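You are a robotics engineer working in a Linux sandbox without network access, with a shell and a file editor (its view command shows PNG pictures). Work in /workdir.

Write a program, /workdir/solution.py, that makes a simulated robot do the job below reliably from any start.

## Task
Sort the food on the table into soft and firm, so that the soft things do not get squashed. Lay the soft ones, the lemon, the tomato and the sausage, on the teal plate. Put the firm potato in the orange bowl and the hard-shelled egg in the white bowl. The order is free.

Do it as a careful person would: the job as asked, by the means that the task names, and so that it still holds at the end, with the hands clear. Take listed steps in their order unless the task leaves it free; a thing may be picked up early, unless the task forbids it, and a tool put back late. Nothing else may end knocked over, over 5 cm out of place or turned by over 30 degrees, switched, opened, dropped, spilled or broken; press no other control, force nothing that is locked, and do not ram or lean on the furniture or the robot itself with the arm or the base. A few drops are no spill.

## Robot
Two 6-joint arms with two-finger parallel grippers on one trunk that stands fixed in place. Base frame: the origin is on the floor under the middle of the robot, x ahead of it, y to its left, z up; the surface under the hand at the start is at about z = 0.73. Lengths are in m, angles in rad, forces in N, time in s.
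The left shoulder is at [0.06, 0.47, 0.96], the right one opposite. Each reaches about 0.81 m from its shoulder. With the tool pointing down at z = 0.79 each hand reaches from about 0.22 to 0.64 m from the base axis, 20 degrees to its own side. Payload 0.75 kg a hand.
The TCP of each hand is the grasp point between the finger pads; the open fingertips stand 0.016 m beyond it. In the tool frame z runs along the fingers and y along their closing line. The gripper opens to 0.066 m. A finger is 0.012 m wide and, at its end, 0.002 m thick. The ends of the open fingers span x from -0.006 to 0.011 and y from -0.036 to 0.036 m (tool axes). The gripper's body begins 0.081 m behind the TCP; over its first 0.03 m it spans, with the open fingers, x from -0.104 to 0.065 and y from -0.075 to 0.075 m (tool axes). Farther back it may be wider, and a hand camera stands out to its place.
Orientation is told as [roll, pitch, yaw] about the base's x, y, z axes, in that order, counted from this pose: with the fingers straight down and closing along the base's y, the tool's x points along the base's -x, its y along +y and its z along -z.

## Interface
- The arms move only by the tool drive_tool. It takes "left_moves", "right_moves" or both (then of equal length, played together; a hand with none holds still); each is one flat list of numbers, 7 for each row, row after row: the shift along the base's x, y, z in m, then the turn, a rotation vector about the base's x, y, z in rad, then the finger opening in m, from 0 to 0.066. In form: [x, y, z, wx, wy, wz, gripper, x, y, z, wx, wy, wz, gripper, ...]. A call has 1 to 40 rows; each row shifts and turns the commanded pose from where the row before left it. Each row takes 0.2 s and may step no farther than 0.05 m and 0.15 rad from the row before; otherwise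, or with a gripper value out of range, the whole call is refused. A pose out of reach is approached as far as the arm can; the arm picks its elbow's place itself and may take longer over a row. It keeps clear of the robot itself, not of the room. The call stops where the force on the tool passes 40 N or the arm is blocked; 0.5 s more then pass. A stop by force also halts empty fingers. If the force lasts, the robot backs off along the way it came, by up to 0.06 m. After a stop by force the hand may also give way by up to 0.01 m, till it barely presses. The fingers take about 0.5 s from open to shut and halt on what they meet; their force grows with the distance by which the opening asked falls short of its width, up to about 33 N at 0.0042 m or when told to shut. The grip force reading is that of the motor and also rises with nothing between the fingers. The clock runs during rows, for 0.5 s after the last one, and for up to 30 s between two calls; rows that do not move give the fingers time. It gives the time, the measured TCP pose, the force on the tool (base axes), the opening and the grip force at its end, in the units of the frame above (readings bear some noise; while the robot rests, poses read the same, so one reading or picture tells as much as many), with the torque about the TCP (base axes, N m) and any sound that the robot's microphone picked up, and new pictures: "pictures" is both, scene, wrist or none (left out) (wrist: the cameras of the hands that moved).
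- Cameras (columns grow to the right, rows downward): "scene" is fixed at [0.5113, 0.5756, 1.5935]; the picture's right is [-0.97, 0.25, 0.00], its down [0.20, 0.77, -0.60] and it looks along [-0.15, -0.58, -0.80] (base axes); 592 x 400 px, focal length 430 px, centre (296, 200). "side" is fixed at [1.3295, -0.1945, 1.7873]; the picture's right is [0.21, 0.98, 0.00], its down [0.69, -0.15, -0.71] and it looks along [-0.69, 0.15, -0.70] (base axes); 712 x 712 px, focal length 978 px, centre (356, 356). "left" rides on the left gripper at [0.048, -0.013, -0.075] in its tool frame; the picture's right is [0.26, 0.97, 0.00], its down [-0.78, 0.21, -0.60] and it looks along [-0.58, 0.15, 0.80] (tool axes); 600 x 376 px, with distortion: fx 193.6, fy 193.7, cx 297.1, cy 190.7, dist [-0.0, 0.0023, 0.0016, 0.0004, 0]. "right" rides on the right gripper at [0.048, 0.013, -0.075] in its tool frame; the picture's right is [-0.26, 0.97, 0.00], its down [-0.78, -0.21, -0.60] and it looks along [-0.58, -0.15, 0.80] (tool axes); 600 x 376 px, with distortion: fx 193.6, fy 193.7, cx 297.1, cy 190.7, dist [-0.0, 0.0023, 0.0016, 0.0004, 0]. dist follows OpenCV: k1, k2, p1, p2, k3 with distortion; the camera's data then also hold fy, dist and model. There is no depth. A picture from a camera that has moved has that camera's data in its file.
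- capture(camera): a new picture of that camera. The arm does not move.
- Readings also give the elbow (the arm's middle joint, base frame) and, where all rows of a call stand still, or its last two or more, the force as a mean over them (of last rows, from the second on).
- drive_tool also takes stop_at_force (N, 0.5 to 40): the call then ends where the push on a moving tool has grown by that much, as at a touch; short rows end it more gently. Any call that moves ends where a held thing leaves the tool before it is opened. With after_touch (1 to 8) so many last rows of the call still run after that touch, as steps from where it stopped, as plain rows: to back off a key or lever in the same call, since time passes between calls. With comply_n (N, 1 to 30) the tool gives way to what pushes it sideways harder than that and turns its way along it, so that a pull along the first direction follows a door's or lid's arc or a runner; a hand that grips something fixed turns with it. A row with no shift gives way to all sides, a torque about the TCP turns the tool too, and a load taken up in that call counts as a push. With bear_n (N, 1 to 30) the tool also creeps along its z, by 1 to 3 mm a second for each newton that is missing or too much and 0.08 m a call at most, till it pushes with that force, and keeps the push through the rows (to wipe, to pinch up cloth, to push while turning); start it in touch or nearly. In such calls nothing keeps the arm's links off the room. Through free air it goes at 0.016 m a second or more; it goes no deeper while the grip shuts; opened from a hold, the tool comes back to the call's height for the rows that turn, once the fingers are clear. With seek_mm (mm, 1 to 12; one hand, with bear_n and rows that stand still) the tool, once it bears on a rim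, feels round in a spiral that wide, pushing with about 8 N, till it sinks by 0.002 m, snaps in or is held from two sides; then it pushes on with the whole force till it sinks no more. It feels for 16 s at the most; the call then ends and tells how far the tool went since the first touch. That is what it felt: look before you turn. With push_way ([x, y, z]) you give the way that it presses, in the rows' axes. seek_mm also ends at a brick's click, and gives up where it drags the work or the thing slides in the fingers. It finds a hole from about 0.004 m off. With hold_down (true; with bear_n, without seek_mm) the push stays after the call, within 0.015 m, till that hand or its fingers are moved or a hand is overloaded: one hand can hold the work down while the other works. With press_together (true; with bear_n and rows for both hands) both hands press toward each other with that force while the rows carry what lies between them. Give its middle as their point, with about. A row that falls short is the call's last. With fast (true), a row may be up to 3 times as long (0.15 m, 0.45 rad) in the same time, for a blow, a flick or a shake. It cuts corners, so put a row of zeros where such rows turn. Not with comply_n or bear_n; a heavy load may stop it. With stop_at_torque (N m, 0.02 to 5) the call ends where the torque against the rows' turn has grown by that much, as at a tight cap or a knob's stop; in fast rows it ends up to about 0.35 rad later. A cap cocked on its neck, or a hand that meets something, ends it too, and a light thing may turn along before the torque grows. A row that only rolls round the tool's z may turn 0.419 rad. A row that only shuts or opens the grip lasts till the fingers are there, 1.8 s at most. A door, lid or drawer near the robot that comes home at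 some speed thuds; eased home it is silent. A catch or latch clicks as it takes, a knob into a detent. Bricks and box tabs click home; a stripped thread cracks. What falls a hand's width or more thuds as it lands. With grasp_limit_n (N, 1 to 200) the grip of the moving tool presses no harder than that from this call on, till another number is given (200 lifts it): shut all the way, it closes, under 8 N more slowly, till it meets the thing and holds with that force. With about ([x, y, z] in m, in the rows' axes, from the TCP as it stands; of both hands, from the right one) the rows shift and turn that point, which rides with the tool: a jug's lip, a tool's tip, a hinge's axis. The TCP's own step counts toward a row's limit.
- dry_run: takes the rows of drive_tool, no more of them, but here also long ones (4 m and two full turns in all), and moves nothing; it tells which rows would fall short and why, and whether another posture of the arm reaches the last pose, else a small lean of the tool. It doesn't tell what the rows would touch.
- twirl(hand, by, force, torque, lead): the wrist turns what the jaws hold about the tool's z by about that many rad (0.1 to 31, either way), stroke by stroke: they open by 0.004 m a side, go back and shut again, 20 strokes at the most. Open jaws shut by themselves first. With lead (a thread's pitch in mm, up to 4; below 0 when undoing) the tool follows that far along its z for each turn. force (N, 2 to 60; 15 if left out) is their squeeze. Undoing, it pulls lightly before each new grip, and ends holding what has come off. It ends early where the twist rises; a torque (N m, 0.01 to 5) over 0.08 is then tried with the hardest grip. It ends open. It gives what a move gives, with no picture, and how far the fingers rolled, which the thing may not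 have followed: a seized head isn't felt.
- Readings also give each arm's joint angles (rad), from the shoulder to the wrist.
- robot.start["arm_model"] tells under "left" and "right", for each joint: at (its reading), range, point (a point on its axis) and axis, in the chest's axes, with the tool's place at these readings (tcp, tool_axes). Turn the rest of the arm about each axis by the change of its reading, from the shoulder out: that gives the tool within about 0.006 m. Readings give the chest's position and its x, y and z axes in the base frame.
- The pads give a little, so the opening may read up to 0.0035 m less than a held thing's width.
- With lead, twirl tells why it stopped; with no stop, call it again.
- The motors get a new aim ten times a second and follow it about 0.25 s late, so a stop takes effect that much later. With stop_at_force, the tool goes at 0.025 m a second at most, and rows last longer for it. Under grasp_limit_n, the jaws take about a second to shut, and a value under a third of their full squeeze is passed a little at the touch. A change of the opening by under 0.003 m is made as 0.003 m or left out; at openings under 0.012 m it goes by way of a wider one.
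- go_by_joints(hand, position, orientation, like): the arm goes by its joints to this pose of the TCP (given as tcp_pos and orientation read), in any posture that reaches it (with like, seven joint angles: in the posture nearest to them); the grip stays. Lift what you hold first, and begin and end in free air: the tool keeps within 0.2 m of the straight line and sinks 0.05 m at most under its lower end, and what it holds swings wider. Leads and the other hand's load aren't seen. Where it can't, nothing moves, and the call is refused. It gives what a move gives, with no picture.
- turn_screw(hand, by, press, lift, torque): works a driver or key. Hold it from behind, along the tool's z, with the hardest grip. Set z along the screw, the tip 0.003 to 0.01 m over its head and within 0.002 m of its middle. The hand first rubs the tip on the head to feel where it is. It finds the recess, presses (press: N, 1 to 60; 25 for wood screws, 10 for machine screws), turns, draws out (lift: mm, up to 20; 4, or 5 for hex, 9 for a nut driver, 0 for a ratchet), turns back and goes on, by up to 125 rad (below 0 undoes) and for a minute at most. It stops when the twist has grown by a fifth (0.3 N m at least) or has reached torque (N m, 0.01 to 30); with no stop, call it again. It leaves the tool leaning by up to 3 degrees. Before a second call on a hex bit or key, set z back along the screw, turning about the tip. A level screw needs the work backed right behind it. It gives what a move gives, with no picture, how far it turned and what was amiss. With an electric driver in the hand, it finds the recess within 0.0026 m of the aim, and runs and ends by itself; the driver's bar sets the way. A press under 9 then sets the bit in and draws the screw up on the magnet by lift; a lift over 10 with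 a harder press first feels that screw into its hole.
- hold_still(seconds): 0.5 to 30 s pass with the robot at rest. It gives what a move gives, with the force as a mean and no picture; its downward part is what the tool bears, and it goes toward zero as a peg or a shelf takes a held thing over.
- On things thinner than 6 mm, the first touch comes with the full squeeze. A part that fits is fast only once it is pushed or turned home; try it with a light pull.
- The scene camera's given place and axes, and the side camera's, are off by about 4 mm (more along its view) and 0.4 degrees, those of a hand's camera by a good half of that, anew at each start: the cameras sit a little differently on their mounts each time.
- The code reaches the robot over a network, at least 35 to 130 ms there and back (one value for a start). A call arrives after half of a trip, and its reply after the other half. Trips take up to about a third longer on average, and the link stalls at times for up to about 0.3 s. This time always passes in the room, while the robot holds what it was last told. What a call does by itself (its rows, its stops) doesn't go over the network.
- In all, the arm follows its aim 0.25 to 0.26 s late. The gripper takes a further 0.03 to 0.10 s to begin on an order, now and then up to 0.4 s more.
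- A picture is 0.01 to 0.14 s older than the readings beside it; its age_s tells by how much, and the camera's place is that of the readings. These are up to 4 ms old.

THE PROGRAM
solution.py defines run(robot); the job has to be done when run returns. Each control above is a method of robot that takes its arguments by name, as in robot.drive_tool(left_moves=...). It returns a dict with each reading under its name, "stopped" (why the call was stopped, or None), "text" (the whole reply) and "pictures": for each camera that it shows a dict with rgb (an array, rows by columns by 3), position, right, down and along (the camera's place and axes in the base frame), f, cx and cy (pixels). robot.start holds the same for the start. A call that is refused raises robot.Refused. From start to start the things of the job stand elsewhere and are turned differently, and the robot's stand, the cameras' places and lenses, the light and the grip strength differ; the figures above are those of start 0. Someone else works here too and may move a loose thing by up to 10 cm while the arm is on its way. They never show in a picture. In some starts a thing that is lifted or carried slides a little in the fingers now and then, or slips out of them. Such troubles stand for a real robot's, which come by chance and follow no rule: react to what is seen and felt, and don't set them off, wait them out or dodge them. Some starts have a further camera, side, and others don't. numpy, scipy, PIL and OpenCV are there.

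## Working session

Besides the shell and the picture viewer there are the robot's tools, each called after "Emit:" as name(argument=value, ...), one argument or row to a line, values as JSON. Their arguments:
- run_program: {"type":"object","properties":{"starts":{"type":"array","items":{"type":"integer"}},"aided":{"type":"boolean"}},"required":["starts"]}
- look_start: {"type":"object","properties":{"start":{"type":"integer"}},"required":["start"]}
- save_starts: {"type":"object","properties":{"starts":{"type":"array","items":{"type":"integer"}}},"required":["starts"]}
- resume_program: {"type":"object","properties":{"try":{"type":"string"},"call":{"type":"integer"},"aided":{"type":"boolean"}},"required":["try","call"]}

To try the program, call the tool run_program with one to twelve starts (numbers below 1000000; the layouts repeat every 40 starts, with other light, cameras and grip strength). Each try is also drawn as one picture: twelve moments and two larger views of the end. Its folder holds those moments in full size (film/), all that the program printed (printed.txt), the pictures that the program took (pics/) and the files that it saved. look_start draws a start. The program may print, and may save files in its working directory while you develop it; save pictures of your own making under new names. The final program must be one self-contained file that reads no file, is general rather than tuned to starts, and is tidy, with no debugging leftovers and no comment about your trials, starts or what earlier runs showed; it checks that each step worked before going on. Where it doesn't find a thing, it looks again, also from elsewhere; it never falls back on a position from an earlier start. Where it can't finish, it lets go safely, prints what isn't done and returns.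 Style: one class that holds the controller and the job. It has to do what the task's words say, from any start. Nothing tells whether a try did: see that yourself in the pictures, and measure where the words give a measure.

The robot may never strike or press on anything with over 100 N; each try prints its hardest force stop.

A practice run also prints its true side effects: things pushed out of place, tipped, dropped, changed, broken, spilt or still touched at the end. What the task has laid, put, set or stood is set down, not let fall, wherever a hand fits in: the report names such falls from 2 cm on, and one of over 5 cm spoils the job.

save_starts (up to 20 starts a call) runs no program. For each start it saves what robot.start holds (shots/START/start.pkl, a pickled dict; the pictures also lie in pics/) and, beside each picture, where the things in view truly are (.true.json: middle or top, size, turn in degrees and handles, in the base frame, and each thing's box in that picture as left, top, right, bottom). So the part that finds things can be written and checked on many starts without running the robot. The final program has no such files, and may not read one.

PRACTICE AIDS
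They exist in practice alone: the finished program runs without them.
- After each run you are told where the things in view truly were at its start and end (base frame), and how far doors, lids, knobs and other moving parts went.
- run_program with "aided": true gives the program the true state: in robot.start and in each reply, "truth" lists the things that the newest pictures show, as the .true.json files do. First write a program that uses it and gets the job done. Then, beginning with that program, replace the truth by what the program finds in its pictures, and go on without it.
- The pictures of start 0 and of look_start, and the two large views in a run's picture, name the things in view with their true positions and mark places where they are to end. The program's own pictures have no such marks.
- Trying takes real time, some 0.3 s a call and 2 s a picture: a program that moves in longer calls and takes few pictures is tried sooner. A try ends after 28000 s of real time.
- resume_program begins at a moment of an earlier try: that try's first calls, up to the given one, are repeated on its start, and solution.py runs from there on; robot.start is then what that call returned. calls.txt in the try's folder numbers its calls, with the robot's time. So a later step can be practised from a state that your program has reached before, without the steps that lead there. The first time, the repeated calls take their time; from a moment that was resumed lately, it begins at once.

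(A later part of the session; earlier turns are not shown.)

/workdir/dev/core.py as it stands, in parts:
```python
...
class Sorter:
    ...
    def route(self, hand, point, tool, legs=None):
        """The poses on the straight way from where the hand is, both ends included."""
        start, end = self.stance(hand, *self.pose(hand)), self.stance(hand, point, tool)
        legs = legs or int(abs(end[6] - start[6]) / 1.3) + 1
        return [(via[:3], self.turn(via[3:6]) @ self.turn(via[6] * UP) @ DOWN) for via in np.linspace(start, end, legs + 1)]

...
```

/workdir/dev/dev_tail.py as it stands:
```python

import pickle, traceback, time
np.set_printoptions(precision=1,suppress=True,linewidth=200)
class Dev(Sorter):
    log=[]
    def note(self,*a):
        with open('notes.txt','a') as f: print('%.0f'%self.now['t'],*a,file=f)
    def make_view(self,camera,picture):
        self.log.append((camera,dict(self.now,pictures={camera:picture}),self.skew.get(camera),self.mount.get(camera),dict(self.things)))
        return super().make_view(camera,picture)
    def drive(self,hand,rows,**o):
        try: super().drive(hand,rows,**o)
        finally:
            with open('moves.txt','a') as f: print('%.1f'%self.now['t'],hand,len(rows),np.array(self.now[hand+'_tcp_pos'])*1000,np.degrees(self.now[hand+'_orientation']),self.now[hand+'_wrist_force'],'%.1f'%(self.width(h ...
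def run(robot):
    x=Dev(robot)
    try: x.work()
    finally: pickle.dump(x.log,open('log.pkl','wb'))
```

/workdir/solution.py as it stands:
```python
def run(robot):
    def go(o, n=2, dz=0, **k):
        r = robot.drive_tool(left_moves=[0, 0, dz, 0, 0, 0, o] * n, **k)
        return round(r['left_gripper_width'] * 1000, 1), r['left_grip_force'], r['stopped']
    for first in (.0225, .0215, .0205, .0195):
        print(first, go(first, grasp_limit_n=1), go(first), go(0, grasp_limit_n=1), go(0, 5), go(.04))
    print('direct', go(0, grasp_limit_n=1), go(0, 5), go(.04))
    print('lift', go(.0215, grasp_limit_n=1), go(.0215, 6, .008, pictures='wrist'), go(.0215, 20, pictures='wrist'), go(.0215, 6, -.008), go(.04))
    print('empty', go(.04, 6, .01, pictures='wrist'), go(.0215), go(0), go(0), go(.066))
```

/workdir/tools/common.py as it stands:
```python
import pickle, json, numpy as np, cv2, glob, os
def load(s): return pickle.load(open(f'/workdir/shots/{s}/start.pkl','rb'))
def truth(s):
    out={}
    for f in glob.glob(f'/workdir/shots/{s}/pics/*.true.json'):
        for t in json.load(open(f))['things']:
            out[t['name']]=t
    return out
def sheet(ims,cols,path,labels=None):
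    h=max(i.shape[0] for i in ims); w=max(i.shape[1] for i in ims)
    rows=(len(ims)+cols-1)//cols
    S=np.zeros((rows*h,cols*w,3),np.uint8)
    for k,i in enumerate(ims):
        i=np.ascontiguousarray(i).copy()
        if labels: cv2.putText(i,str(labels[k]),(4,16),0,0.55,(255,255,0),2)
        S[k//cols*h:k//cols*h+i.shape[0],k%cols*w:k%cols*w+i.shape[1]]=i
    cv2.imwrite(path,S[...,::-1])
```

View /workdir/view/a.png

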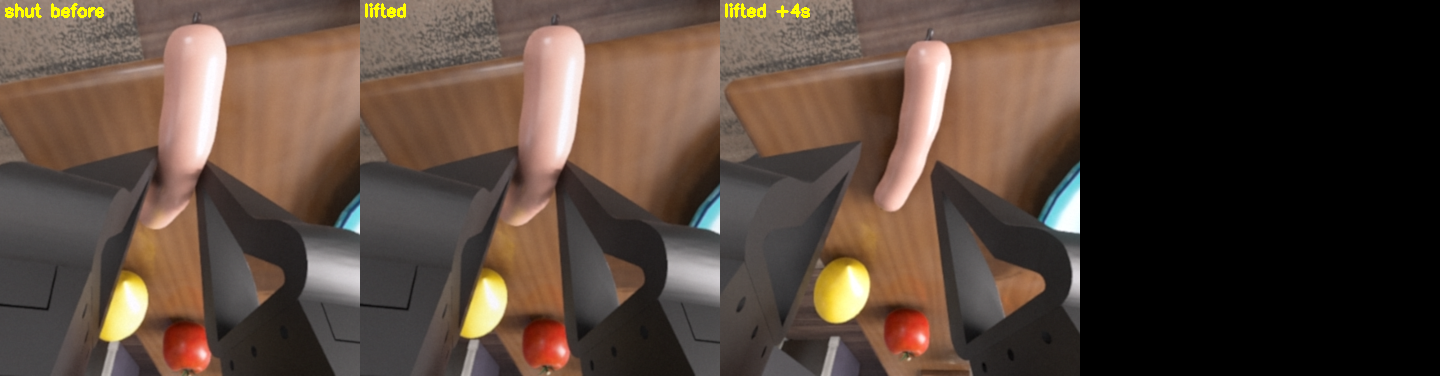

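```bash
cd /workdir; cat > tools/ed.py <<'E'
class Ed:
    def __init__(s,p='/workdir/dev/core.py'): s.p=p; s.c=open(p).read()
    def sub(s,a,b):
        assert s.c.count(a)==1,(s.c.count(a),a)
        s.c=s.c.replace(a,b)
    def between(s,a,b,new):
        assert s.c.count(a)==1,(s.c.count(a),a)
        i=s.c.index(a); j=s.c.index(b,i) if b else len(s.c)
        s.c=s.c[:i]+new+s.c[j:]
    def save(s): open(s.p,'w').write(s.c)
E
python3 - <<'E'
import sys; sys.path.insert(0,'tools')
from ed import Ed
e=Ed()
e.sub("def route(self, hand, point, tool, legs=None):","def route(self, hand, point, tool, leg):")
e.sub("legs = legs or int(abs(end[6] - start[6]) / 1.3) + 1","legs = int(max(np.linalg.norm(end[:3] - start[:3]), .1 * abs(end[6] - start[6])) / leg) + 1")
e.sub("""pace=.03, tries=3):
        for via in self.route(hand, point, tool)[1:-1]:""","""pace=.03, tries=3, leg=.14):
        for via in self.route(hand, point, tool, leg)[1:-1]:""")
e.sub("route = self.route(hand, plan.point, plan.tool, 24)","route = self.route(hand, plan.point, plan.tool, .012)")
e.sub("plan.tool, within=.005, pace=.02)","plan.tool, within=.005, pace=.02, leg=.07)")
e.sub("@ tool @ skew, -.12, .12)","@ tool[:, :2] @ skew[:2], -.12, .12)")
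e.sub("np.array([.04, .04, .02])","np.array([.04, .04, .005])")
e.sub("squeeze=3.5, back=.024","squeeze=3, back=.024"); e.sub("squeeze=3.5, back=.003","squeeze=3, back=.003")
e.save()
E
cat > tools/brief.sh <<'E'
#!/bin/bash
for d in /workdir/runs/$1*; do echo "== $(basename $d)"; grep -E "SETBACK|RETRY|STUCK|MOVED|seek|fixed" $d/notes.txt | cut -c1-170
awk '/shut/{printf "%s %.1f/%.1f; ",substr($3,1,3),$4,$5} /confirm/{printf "ok %s | ",$5} END{print ""}' $d/notes.txt; done
E
chmod +x tools/brief.sh; cat dev/core.py dev/dev_tail.py > solution.py; python3 -c "import solution"
```

```text
(no output)
```

Emit:
run_program(
  starts=[2,3,4,5,6,7],
)

```text
start 2: the program ran to its end; ended at 339 s after 252 calls; force stops 0; side effects: none; picture: runs/021_start2/film.png
truly, at the start (base frame, m): lemon middle [0.32, 0.187, 0.758]; teal melamine plate middle [0.6, 0.267, 0.74], turned 180.0 degrees; tomato middle [0.438, 0.107, 0.756]; sausage middle [0.4, 0.296, 0.742]; potato middle [0.356, -0.002, 0.756], turned -30.0 degrees; orange melamine bowl middle [0.57, 0.067, 0.758], turned 180.0 degrees; egg middle [0.374, -0.25, 0.749], turned 95.0 degrees; white melamine bowl middle [0.57, -0.093, 0.758], turned 180.0 degrees; cream checker middle [0.48, -0.223, 0.746], turned -168.0 degrees; cream checker middle [0.44, -0.263, 0.746], turned -118.0 degrees; cream checker middle [0.52, -0.263, 0.746], turned -171.0 degrees; cream checker middle [0.44, -0.343, 0.746], turned -119.0 degrees
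truly, at the end (base frame, m): lemon middle [0.639, 0.31, 0.762]; teal melamine plate middle [0.6, 0.267, 0.74], turned 180.0 degrees; tomato middle [0.605, 0.222, 0.76]; sausage middle [0.547, 0.289, 0.746]; potato middle [0.571, 0.067, 0.76], turned -2.0 degrees; orange melamine bowl middle [0.567, 0.071, 0.758], turned -180.0 degrees; egg middle [0.587, -0.09, 0.753], turned 107.0 degrees; white melamine bowl middle [0.57, -0.094, 0.758], turned 179.0 degrees; cream checker middle [0.44, -0.263, 0.746], turned -118.0 degrees; cream checker middle [0.44, -0.343, 0.746], turned -119.0 degrees; cream checker middle [0.44, -0.423, 0.746], turned -100.0 degrees

start 3: the program ran to its end; ended at 431 s after 305 calls; force stops 0; side effects: none; picture: runs/021_start3/film.png
truly, at the start (base frame, m): lemon middle [0.471, 0.361, 0.758]; teal melamine plate middle [0.687, 0.386, 0.74], turned 77.0 degrees; tomato middle [0.288, 0.141, 0.756]; sausage middle [0.319, 0.359, 0.742]; potato middle [0.415, 0.115, 0.756], turned 161.0 degrees; orange melamine bowl middle [0.655, 0.144, 0.758], turned -59.0 degrees; egg middle [0.365, 0.018, 0.749], turned -160.0 degrees; white melamine bowl middle [0.556, -0.03, 0.758], turned -180.0 degrees; cream checker middle [0.466, -0.16, 0.746], turned -168.0 degrees; cream checker middle [0.426, -0.2, 0.746], turned -118.0 degrees; cream checker middle [0.506, -0.2, 0.746], turned -171.0 degrees; cream checker middle [0.426, -0.28, 0.746], turned -119.0 degrees; cream checker middle [0.466, -0.32, 0.746], turned -177.0 degrees
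truly, at the end (base frame, m): lemon middle [0.718, 0.428, 0.762]; teal melamine plate middle [0.687, 0.386, 0.74], turned 77.0 degrees; tomato middle [0.709, 0.34, 0.76]; sausage middle [0.636, 0.396, 0.746]; potato middle [0.662, 0.141, 0.76], turned 159.0 degrees; orange melamine bowl middle [0.658, 0.143, 0.758], turned -60.0 degrees; egg middle [0.568, -0.02, 0.753], turned 169.0 degrees; white melamine bowl middle [0.556, -0.029, 0.758], turned -180.0 degrees; cream checker middle [0.426, -0.28, 0.746], turned -119.0 degrees; cream checker middle [0.426, -0.36, 0.746], turned -100.0 degrees; cream checker middle [0.426, -0.2, 0.746], turned -118.0 degrees; cream checker middle [0.426, -0.44, 0.746], turned -127.0 degrees; cream checker middle [0.466, -0.32, 0.746], turned -177.0 degrees; cream checker middle [0.466, -0.4, 0.746], turned -159.0 degrees
Trying again with the tomato: stopped in row 5 (left hand): the held thing left the tool; the commanded pose is now the measured one
Starting anew with the tomato: the tomato slipped out of the fingers

start 4: the program ran to its end; ended at 341 s after 245 calls; force stops 0; side effects: none; picture: runs/021_start4/film.png
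truly, at the start (base frame, m): lemon middle [0.346, 0.097, 0.758]; teal melamine plate middle [0.593, 0.185, 0.74], turned 98.0 degrees; tomato middle [0.301, 0.009, 0.756]; sausage middle [0.295, 0.218, 0.742]; potato middle [0.337, -0.09, 0.756], turned -21.0 degrees; orange melamine bowl middle [0.48, -0.02, 0.758], turned 180.0 degrees; egg middle [0.259, -0.149, 0.749], turned -106.0 degrees; white melamine bowl middle [0.53, -0.169, 0.758], turned 177.0 degrees; cream checker middle [0.39, -0.31, 0.746], turned -168.0 degrees; cream checker middle [0.35, -0.35, 0.746], turned -118.0 degrees; cream checker middle [0.43, -0.35, 0.746], turned -171.0 degrees; cream checker middle [0.35, -0.43, 0.746], turned -119.0 degrees; red checker middle [0.59, -0.35, 0.746], turned -135.0 degrees; red checker middle [0.55, -0.39, 0.746], turned -108.0 degrees; red checker middle [0.63, -0.31, 0.746], turned -107.0 degrees; red checker middle [0.51, -0.43, 0.746], turned -106.0 degrees
truly, at the end (base frame, m): lemon middle [0.637, 0.22, 0.762]; teal melamine plate middle [0.593, 0.185, 0.74], turned 98.0 degrees; tomato middle [0.588, 0.138, 0.76]; sausage middle [0.55, 0.206, 0.746]; potato middle [0.48, -0.019, 0.76], turned 79.0 degrees; orange melamine bowl middle [0.477, -0.022, 0.758], turned 178.0 degrees; egg middle [0.534, -0.175, 0.753], turned -55.0 degrees; white melamine bowl middle [0.53, -0.169, 0.758], turned 177.0 degrees; cream checker middle [0.35, -0.35, 0.746], turned -118.0 degrees; cream checker middle [0.39, -0.31, 0.746], turned -168.0 degrees; cream checker middle [0.35, -0.43, 0.746], turned -119.0 degrees; cream checker middle [0.43, -0.35, 0.746], turned -171.0 degrees; cream checker middle [0.39, -0.47, 0.746], turned -177.0 degrees;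 cream checker middle [0.35, -0.51, 0.746], turned -100.0 degrees

start 5: the program ran to its end; ended at 911 s after 681 calls; force stops 0; side effects: none; picture: runs/021_start5/film.png
truly, at the start (base frame, m): lemon middle [0.301, 0.025, 0.758]; teal melamine plate middle [0.608, 0.081, 0.74], turned 0.0 degrees; tomato middle [0.429, -0.023, 0.756]; sausage middle [0.339, 0.152, 0.742]; potato middle [0.402, -0.192, 0.756], turned -15.0 degrees; orange melamine bowl middle [0.625, -0.115, 0.758], turned 4.0 degrees; egg middle [0.325, -0.233, 0.749], turned -91.0 degrees; white melamine bowl middle [0.582, -0.279, 0.758], turned 81.0 degrees; cream checker middle [0.478, -0.41, 0.746], turned -168.0 degrees; cream checker middle [0.438, -0.45, 0.746], turned -118.0 degrees; cream checker middle [0.518, -0.45, 0.746], turned -171.0 degrees; cream checker middle [0.438, -0.53, 0.746], turned -119.0 degrees
truly, at the end (base frame, m): lemon middle [0.301, 0.025, 0.758]; teal melamine plate middle [0.662, 0.088, 0.74], turned -1.0 degrees; tomato middle [0.666, 0.029, 0.76]; sausage middle [0.339, 0.152, 0.742]; potato middle [0.63, -0.115, 0.76], turned 19.0 degrees; orange melamine bowl middle [0.625, -0.119, 0.758], turned 2.0 degrees; egg middle [0.58, -0.287, 0.753], turned -76.0 degrees; white melamine bowl middle [0.582, -0.279, 0.758], turned 81.0 degrees; cream checker middle [0.438, -0.45, 0.746], turned -118.0 degrees
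Starting anew with the sausage: the plate was lost from sight
Starting anew with the sausage: the plate was lost from sight
Starting anew with the lemon: the plate is not where it was seen
Starting anew with the lemon: the plate is not where it was seen
Starting anew with the tomato: the plate is not where it was seen
Starting anew with the sausage: the plate is not where it was seen
Starting anew with the sausage: the plate is not where it was seen
Starting anew with the lemon: the plate is not where it was seen
Starting anew with the lemon: the plate is not where it was seen
Starting anew with the tomato: the plate is not where it was seen
Starting anew with the tomato: the plate is not where it was seen
Starting anew with the sausage: the plate is not where it was seen
Starting anew with the sausage: the plate is not where it was seen
Starting anew with the lemon: the plate is not where it was seen
Starting anew with the lemon: the plate is not where it was seen
Starting anew with the tomato: the plate is not where it was seen
Starting anew with the tomato: stopped in row 5 (left hand): the arm was blocked; the commanded pose is now the measured one
Starting anew with the sausage: the plate is not where it was seen
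Starting anew with the lemon: the plate is not where it was seen
Not done: the sausage is not known to lie in the plate.
Not done: the tomato is not known to lie in the plate.
Not done: the lemon is not known to lie in the plate.

start 6: the program ran to its end; ended at 386 s after 278 calls; force stops 0; side effects: none; picture: runs/021_start6/film.png
truly, at the start (base frame, m): lemon middle [0.291, 0.215, 0.758]; teal melamine plate middle [0.568, 0.294, 0.74], turned 105.0 degrees; tomato middle [0.428, 0.081, 0.756]; sausage middle [0.283, 0.332, 0.742]; potato middle [0.301, 0.03, 0.756], turned -84.0 degrees; orange melamine bowl middle [0.569, 0.03, 0.758], turned 180.0 degrees; egg middle [0.244, -0.049, 0.749], turned -72.0 degrees; white melamine bowl middle [0.626, -0.126, 0.758], turned -97.0 degrees; cream checker middle [0.479, -0.26, 0.746], turned -168.0 degrees; cream checker middle [0.439, -0.3, 0.746], turned -118.0 degrees; cream checker middle [0.519, -0.3, 0.746], turned -171.0 degrees; cream checker middle [0.439, -0.38, 0.746], turned -119.0 degrees; cream checker middle [0.479, -0.42, 0.746], turned -177.0 degrees
truly, at the end (base frame, m): lemon middle [0.606, 0.334, 0.762]; teal melamine plate middle [0.568, 0.294, 0.74], turned 105.0 degrees; tomato middle [0.57, 0.258, 0.76]; sausage middle [0.517, 0.318, 0.747]; potato middle [0.559, 0.102, 0.76], turned -64.0 degrees; orange melamine bowl middle [0.554, 0.104, 0.758], turned 178.0 degrees; egg middle [0.642, -0.12, 0.753], turned -82.0 degrees; white melamine bowl middle [0.626, -0.128, 0.758], turned -97.0 degrees; cream checker middle [0.439, -0.3, 0.746], turned -118.0 degrees; cream checker middle [0.439, -0.38, 0.746], turned -119.0 degrees; cream checker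 middle [0.439, -0.46, 0.746], turned -100.0 degrees; cream checker middle [0.479, -0.26, 0.746], turned -168.0 degrees
Starting anew with the potato: the orange bowl was lost from sight

start 7: the program ran to its end; ended at 411 s after 296 calls; force stops 0; side effects: none; picture: runs/021_start7/film.png
truly, at the start (base frame, m): lemon middle [0.391, 0.06, 0.758]; teal melamine plate middle [0.615, 0.155, 0.74], turned 13.0 degrees; tomato middle [0.429, -0.102, 0.756]; sausage middle [0.377, 0.239, 0.742]; potato middle [0.455, -0.22, 0.756], turned 73.0 degrees; orange melamine bowl middle [0.593, -0.07, 0.758], turned 180.0 degrees; egg middle [0.32, -0.199, 0.749], turned -108.0 degrees; white melamine bowl middle [0.618, -0.241, 0.758], turned 97.0 degrees; cream checker middle [0.503, -0.36, 0.746], turned -168.0 degrees; cream checker middle [0.463, -0.4, 0.746], turned -118.0 degrees; cream checker middle [0.543, -0.4, 0.746], turned -171.0 degrees; cream checker middle [0.463, -0.48, 0.746], turned -119.0 degrees; cream checker middle [0.503, -0.52, 0.746], turned -177.0 degrees; cream checker middle [0.463, -0.56, 0.746], turned -100.0 degrees; red checker middle [0.623, -0.48, 0.746], turned -106.0 degrees; red checker middle [0.663, -0.44, 0.746], turned -108.0 degrees
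truly, at the end (base frame, m): lemon middle [0.657, 0.186, 0.762]; teal melamine plate middle [0.615, 0.155, 0.74], turned 13.0 degrees; tomato middle [0.605, 0.097, 0.76]; sausage middle [0.57, 0.176, 0.746]; potato middle [0.6, -0.065, 0.76], turned 47.0 degrees; orange melamine bowl middle [0.596, -0.066, 0.758], turned -178.0 degrees; egg middle [0.62, -0.239, 0.753], turned -81.0 degrees; white melamine bowl middle [0.618, -0.241, 0.758], turned 97.0 degrees; cream checker middle [0.463, -0.4, 0.746], turned -118.0 degrees
Trying again with the tomato: stopped in row 6 (left hand): the held thing left the tool; the commanded pose is now the measured one
Starting anew with the tomato: the tomato slipped out of the fingers
```

```bash
cd /workdir; tools/brief.sh 021
```

```text
== 021_start2
egg 40.8/6.5; ok 0.61 | pot 63.9/18.0; ok 0.52 | sau 18.0/1.6; ok 0.61 | tom 60.3/2.5; ok 0.57 | lem 55.8/3.2; ok 0.58 | 
== 021_start3
274 RETRY stopped in row 5 (left hand): the held thing left the tool; the commanded pose is now the measured one
281 SETBACK tomato the tomato slipped out of the fingers
egg 47.2/6.0; ok 0.69 | pot 64.2/16.3; ok 0.39 | sau 17.8/1.6; ok 0.65 | tom 62.6/2.4; tom 61.2/2.9; ok 0.59 | lem 55.6/4.6; ok 0.75 | 
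== 021_start4
egg 42.7/8.3; ok 0.83 | pot 62.5/15.4; ok 0.62 | sau 18.0/1.7; ok 0.66 | tom 60.2/3.3; ok 0.63 | lem 55.9/4.0; ok 0.76 | 
== 021_start5
167 SETBACK sausage the plate was lost from sight
187 SETBACK sausage the plate was lost from sight
236 fixed plate score 0.49 [ 4.2 27.3 -1.2]
259 SETBACK lemon the plate is not where it was seen
275 SETBACK lemon the plate is not where it was seen
297 SETBACK tomato the plate is not where it was seen
316 SETBACK sausage the plate is not where it was seen
336 SETBACK sausage the plate is not where it was seen
354 SETBACK lemon the plate is not where it was seen
373 SETBACK lemon the plate is not where it was seen
388 SETBACK tomato the plate is not where it was seen
402 seek plate left [784. 400. 749.] score 0.17
406 seek plate left [808. 324. 749.] score 0.20
409 seek plate left [828. 312. 749.] score 0.19
413 seek plate left [620. 144. 749.] score 0.17
419 seek plate right [ 160. -560.  749.] score 0.00
424 seek plate right [572. 120. 749.] score 0.05
428 seek plate right [668.  40. 749.] score 0.11
432 seek plate right [660.  56. 749.] score 0.23
442 SETBACK tomato the plate is not where it was seen
456 seek plate left [784. 396. 749.] score 0.18
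460 seek plate left [808. 328. 749.] score 0.17
463 seek plate left [820. 316. 749.] score 0.18
467 seek plate left [616. 144. 749.] score 0.18
474 seek plate right [ 160. -560.  749.] score 0.00
478 seek plate right [760. 180. 749.] score 0.08
482 seek plate right [668.  40. 749.] score 0.11
486 seek plate right [644.  52. 749.] score 0.13
496 SETBACK sausage the plate is not where it was seen
510 seek plate left [788. 396. 749.] score 0.20
514 seek plate left [804. 324. 749.] score 0.19
517 seek plate left [832. 312. 749.] score 0.19
520 seek plate left [836. 356. 749.] score 0.14
527 seek plate right [ 160. -560.  749.] score 0.00
532 seek plate right [756. 148. 749.] score 0.06
535 seek plate right [668.  40. 749.] score 0.11
540 seek plate right [660.  56. 749.] score 0.22
551 SETBACK sausage the plate is not where it was seen
564 seek plate left [776. 396. 749.] score 0.17
568 seek plate left [804. 324. 749.] score 0.19
571 seek plate left [828. 312. 749.] score 0.18
575 seek plate left [836. 356. 749.] score 0.17
582 seek plate right [ 160. -560.  749.] score 0.00
586 seek plate right [748. 148. 749.] score 0.07
590 seek plate right [652.  60. 749.] score 0.10
594 seek plate right [660.  52. 749.] score 0.21
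609 SETBACK lemon the plate is not where it was seen
620 seek plate left [792. 388. 749.] score 0.20
624 seek plate left [808. 320. 749.] score 0.22
627 seek plate left [828. 312. 749.] score 0.18
631 seek plate left [616. 144. 749.] score 0.17
637 seek plate right [ 160. -560.  749.] score 0.00
642 seek plate right [576. 116. 749.] score 0.03
646 seek plate right [656.  56. 749.] score 0.11
650 seek plate right [648.  44. 749.] score 0.18
660 SETBACK lemon the plate is not where it was seen
674 seek plate left [772. 396. 749.] score 0.17
678 seek plate left [808. 324. 749.] score 0.19
681 seek plate left [820. 312. 749.] score 0.19
685 seek plate left [836. 360. 749.] score 0.14
692 seek plate right [ 160. -560.  749.] score 0.00
696 seek plate right [764. 176. 749.] score 0.05
700 seek plate right [668.  40. 749.] score 0.12
704 seek plate right [640.  56. 749.] score 0.16
715 SETBACK tomato the plate is not where it was seen
727 SETBACK tomato stopped in row 5 (left hand): the arm was blocked; the commanded pose is now the measured one
736 seek plate left [784. 396. 749.] score 0.20
740 seek plate left [812. 324. 749.] score 0.21
743 seek plate left [820. 312. 749.] score 0.19
747 seek plate left [836. 356. 749.] score 0.14
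754 seek plate right [ 160. -560.  749.] score 0.00
758 seek plate right [568. 120. 749.] score 0.04
761 seek plate right [652.  60. 749.] score 0.09
766 seek plate right [652.  52. 749.] score 0.18
776 SETBACK sausage the plate is not where it was seen
789 seek plate left [780. 396. 749.] score 0.20
793 seek plate left [800. 328. 749.] score 0.19
796 seek plate left [824. 312. 749.] score 0.17
800 seek plate left [836. 352. 749.] score 0.17
807 seek plate right [ 160. -560.  749.] score 0.00
811 seek plate right [584. 116. 749.] score 0.06
815 seek plate right [712.  76. 749.] score 0.04
819 seek plate right [648.  52. 749.] score 0.13
835 SETBACK lemon the plate is not where it was seen
846 seek plate left [780. 392. 749.] score 0.17
850 seek plate left [808. 328. 749.] score 0.19
853 seek plate left [828. 316. 749.] score 0.18
857 seek plate left [620. 144. 749.] score 0.20
863 seek plate right [ 160. -560.  749.] score 0.00
868 seek plate right [580. 120. 749.] score 0.04
871 seek plate right [656.  56. 749.] score 0.10
876 seek plate right [660.  48. 749.] score 0.18
egg 43.5/7.9; ok 0.84 | pot 63.4/15.7; ok 0.44 | tom 61.1/2.8; ok 0.63 | 
== 021_start6
102 SETBACK potato the orange bowl was lost from sight
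301 STUCK 0.0635 5
egg 42.5/5.0; ok 0.76 | pot 63.5/16.0; ok 0.44 | sau 20.5/0.6; ok 0.56 | tom 63.5/2.1; ok 0.54 | lem 55.5/3.6; ok 0.59 | 
== 021_start7
258 RETRY stopped in row 6 (left hand): the held thing left the tool; the commanded pose is now the measured one
261 SETBACK tomato the tomato slipped out of the fingers
egg 41.7/6.4; ok 0.55 | pot 63.9/16.7; ok 0.49 | sau 18.3/1.7; ok 0.58 | tom 60.3/2.2; tom 59.1/4.5; tom 60.9/3.4; ok 0.66 | lem 55.5/2.5; ok 0.73 | 
```

```bash
cd /workdir; awk '$1>150 && $1<300' runs/021_start5/notes.txt | grep -vE "survey (ora|whi|tom|lem|pot|sau|egg)" | cut -c1-150; awk '$1>716 && $1<730' runs/021_start5/moves.txt | cut -c1-200; python3 - <<'E'
import sys; sys.path.insert(0,'tools')
from common import *
L=pickle.load(open('runs/021_start5/log.pkl','rb')); ims=[];lab=[]
for c,r,*_ in L:
    if c=='left' and (155<r['t']<204 or 234<r['t']<262):
        ims.append(cv2.resize(r['pictures'][c]['rgb'],None,fx=.62,fy=.62,interpolation=cv2.INTER_AREA)); lab.append('%.0f'%r['t'])
sheet(ims[:12],4,'view/a.png',lab)
E
```

```text
152 survey plate [608.9  82.2 749. ] score 0.71
161   sees plate score 0.50 agree 0.90 moved [ -6.2 -12.2   0.7]
165   sight plate score 0.30 agree 0.95 skew [ 2.5  3.3 -0. ] size 1.000 [-55.3  -8.4 159.3]
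167   sight plate score 0.00 agree 0.39 skew [3.  3.4 0. ] size 1.000 [-51.6 -13.   89.3]
167 SETBACK sausage the plate was lost from sight
174 survey plate [664.1  88.1 749. ] score 0.73
185   sees plate score 0.21 agree 0.69 moved [ 14.4 -11.8   0.1]
187   sight plate score 0.00 agree 0.49 skew [ 4.3  0.  -0.1] size 1.000 [-57.4 -17.9 166.4]
187 SETBACK sausage the plate was lost from sight
193 survey plate [664.1  88.1 749. ] score 0.73
201   sees plate score 0.22 agree 0.86 moved [-15.6 -19.5   1.5]
204   sight plate score 0.00 agree 0.79 skew [ 1.3 -0.3 -0. ] size 1.001 [-58.7   2.  170. ]
206   sight plate score 0.00 agree 0.81 skew [ 1.9 -0.4 -0.1] size 1.001 [-60.1   0.6  99.8]
206 visit plate [658.9  61.5 750.2] skew [-1.4 -0.4 -1.3]
213   sees tomato score 0.60 agree 0.97 moved [ -2.1 -10.9   0.2]
213   not lemon score 0.00
213 take tomato left tilt 17 room 52.8 back 24.0
215   sight tomato score 0.58 agree 0.89 skew [-0.2  0.4  0. ] size 1.003 [  0.2   0.6 129.8]
218   sight tomato score 0.61 agree 0.96 skew [ 1.2  2.2 -0. ] size 1.013 [ 4.7 -4.4 83.9]
222   sight tomato score 0.66 agree 0.90 skew [ 3.   2.8 -0. ] size 1.011 [ 3.2 -4.6 53.1]
224   sight tomato score 0.60 agree 0.94 skew [ 3.8  2.7 -0. ] size 1.013 [ 1.2 -2.1 35.8]
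225 down tomato [ 0.2 -0.8  1. ] [-12.4, 20.4, 4.4]
226 shut tomato 61.1 2.8
227 seat tomato [ 2.3  0.  24.9] [ 1.8 -0.5 23. ] agree 0.96
227 carry tomato bottom 37
236 seat tomato [ 2.3  0.  24.9] [ 1.6  0.1 23.7] agree 0.98
236   sees plate score 0.16 agree 0.74 moved [51.5 10.  -1.1]
236 fixed plate score 0.49 [ 4.2 27.3 -1.2]
236 release tomato [632.   29.7 785.7] tilt 56 lift 7.0 room 37.2
236 carry tomato bottom 41
241 at [ 0.9 -0.7 -2.3] 61.1 [-12.7, 18.3, 10.4]
248 confirm tomato score 0.63 [ 21.5 -37.   -2.3]
253 survey plate [664.1  88.1 749. ] score 0.61
259   sees plate score 0.24 agree 0.59 moved [-57.3   1.4   0.4]
259 SETBACK lemon the plate is not where it was seen
266 survey plate [670.4 107.6 749. ] score 0.27
275   sees plate score 0.31 agree 0.56 moved [-60.1 -18.2   0.2]
275 SETBACK lemon the plate is not where it was seen
283 survey plate [674.4 124.  749. ] score 0.21
292   sees plate score 0.36 agree 0.57 moved [-61.5 -33.5   0.3]
292   not tomato score 0.06
297   sees plate score 0.20 agree 0.40 moved [13.1 -4.9  0. ]
297 SETBACK tomato the plate is not where it was seen
717.3 left 6 [540.5 159.5 860.7] [  1.5 -49.9 -33. ] [15.0, -6.4, -9.4] 65.9 0.2  []
718.6 left 4 [529.5 165.1 872.4] [  2.9 -49.6 -34.5] [12.9, -7.1, -10.9] 65.9 0.0  []
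719.7 left 6 [526.5 165.8 874.7] [  2.8 -49.3 -34.6] [13.8, -8.1, -10.4] 65.9 0.0  []
721.0 left 9 [522.3 167.6 876.3] [  2.8 -48.8 -34.7] [11.9, -7.3, -9.6] 65.9 0.0  []
722.1 left 12 [519.7 168.1 877.8] [  2.9 -48.5 -35. ] [12.4, -6.6, -10.0] 65.9 0.1  []
727.2 left 5 [447.7 230.5 904.1] [  3.6 -32.8 -31.1] [-9.6, 7.0, 1.9] 65.9 0.2 stopped in row 5 (left hand): the arm was blocked; the commanded pose is now the measured one []
728.6 left 4 [369.8 251.9 964.7] [  4.8 -22.2 -36.2] [12.2, -8.1, -1.2] 65.9 0.1  []
729.9 left 4 [ 287.8  279.5 1025.5] [  6.1 -10.9 -41.2] [0.6, 1.0, -9.6] 65.9 0.0  []
```

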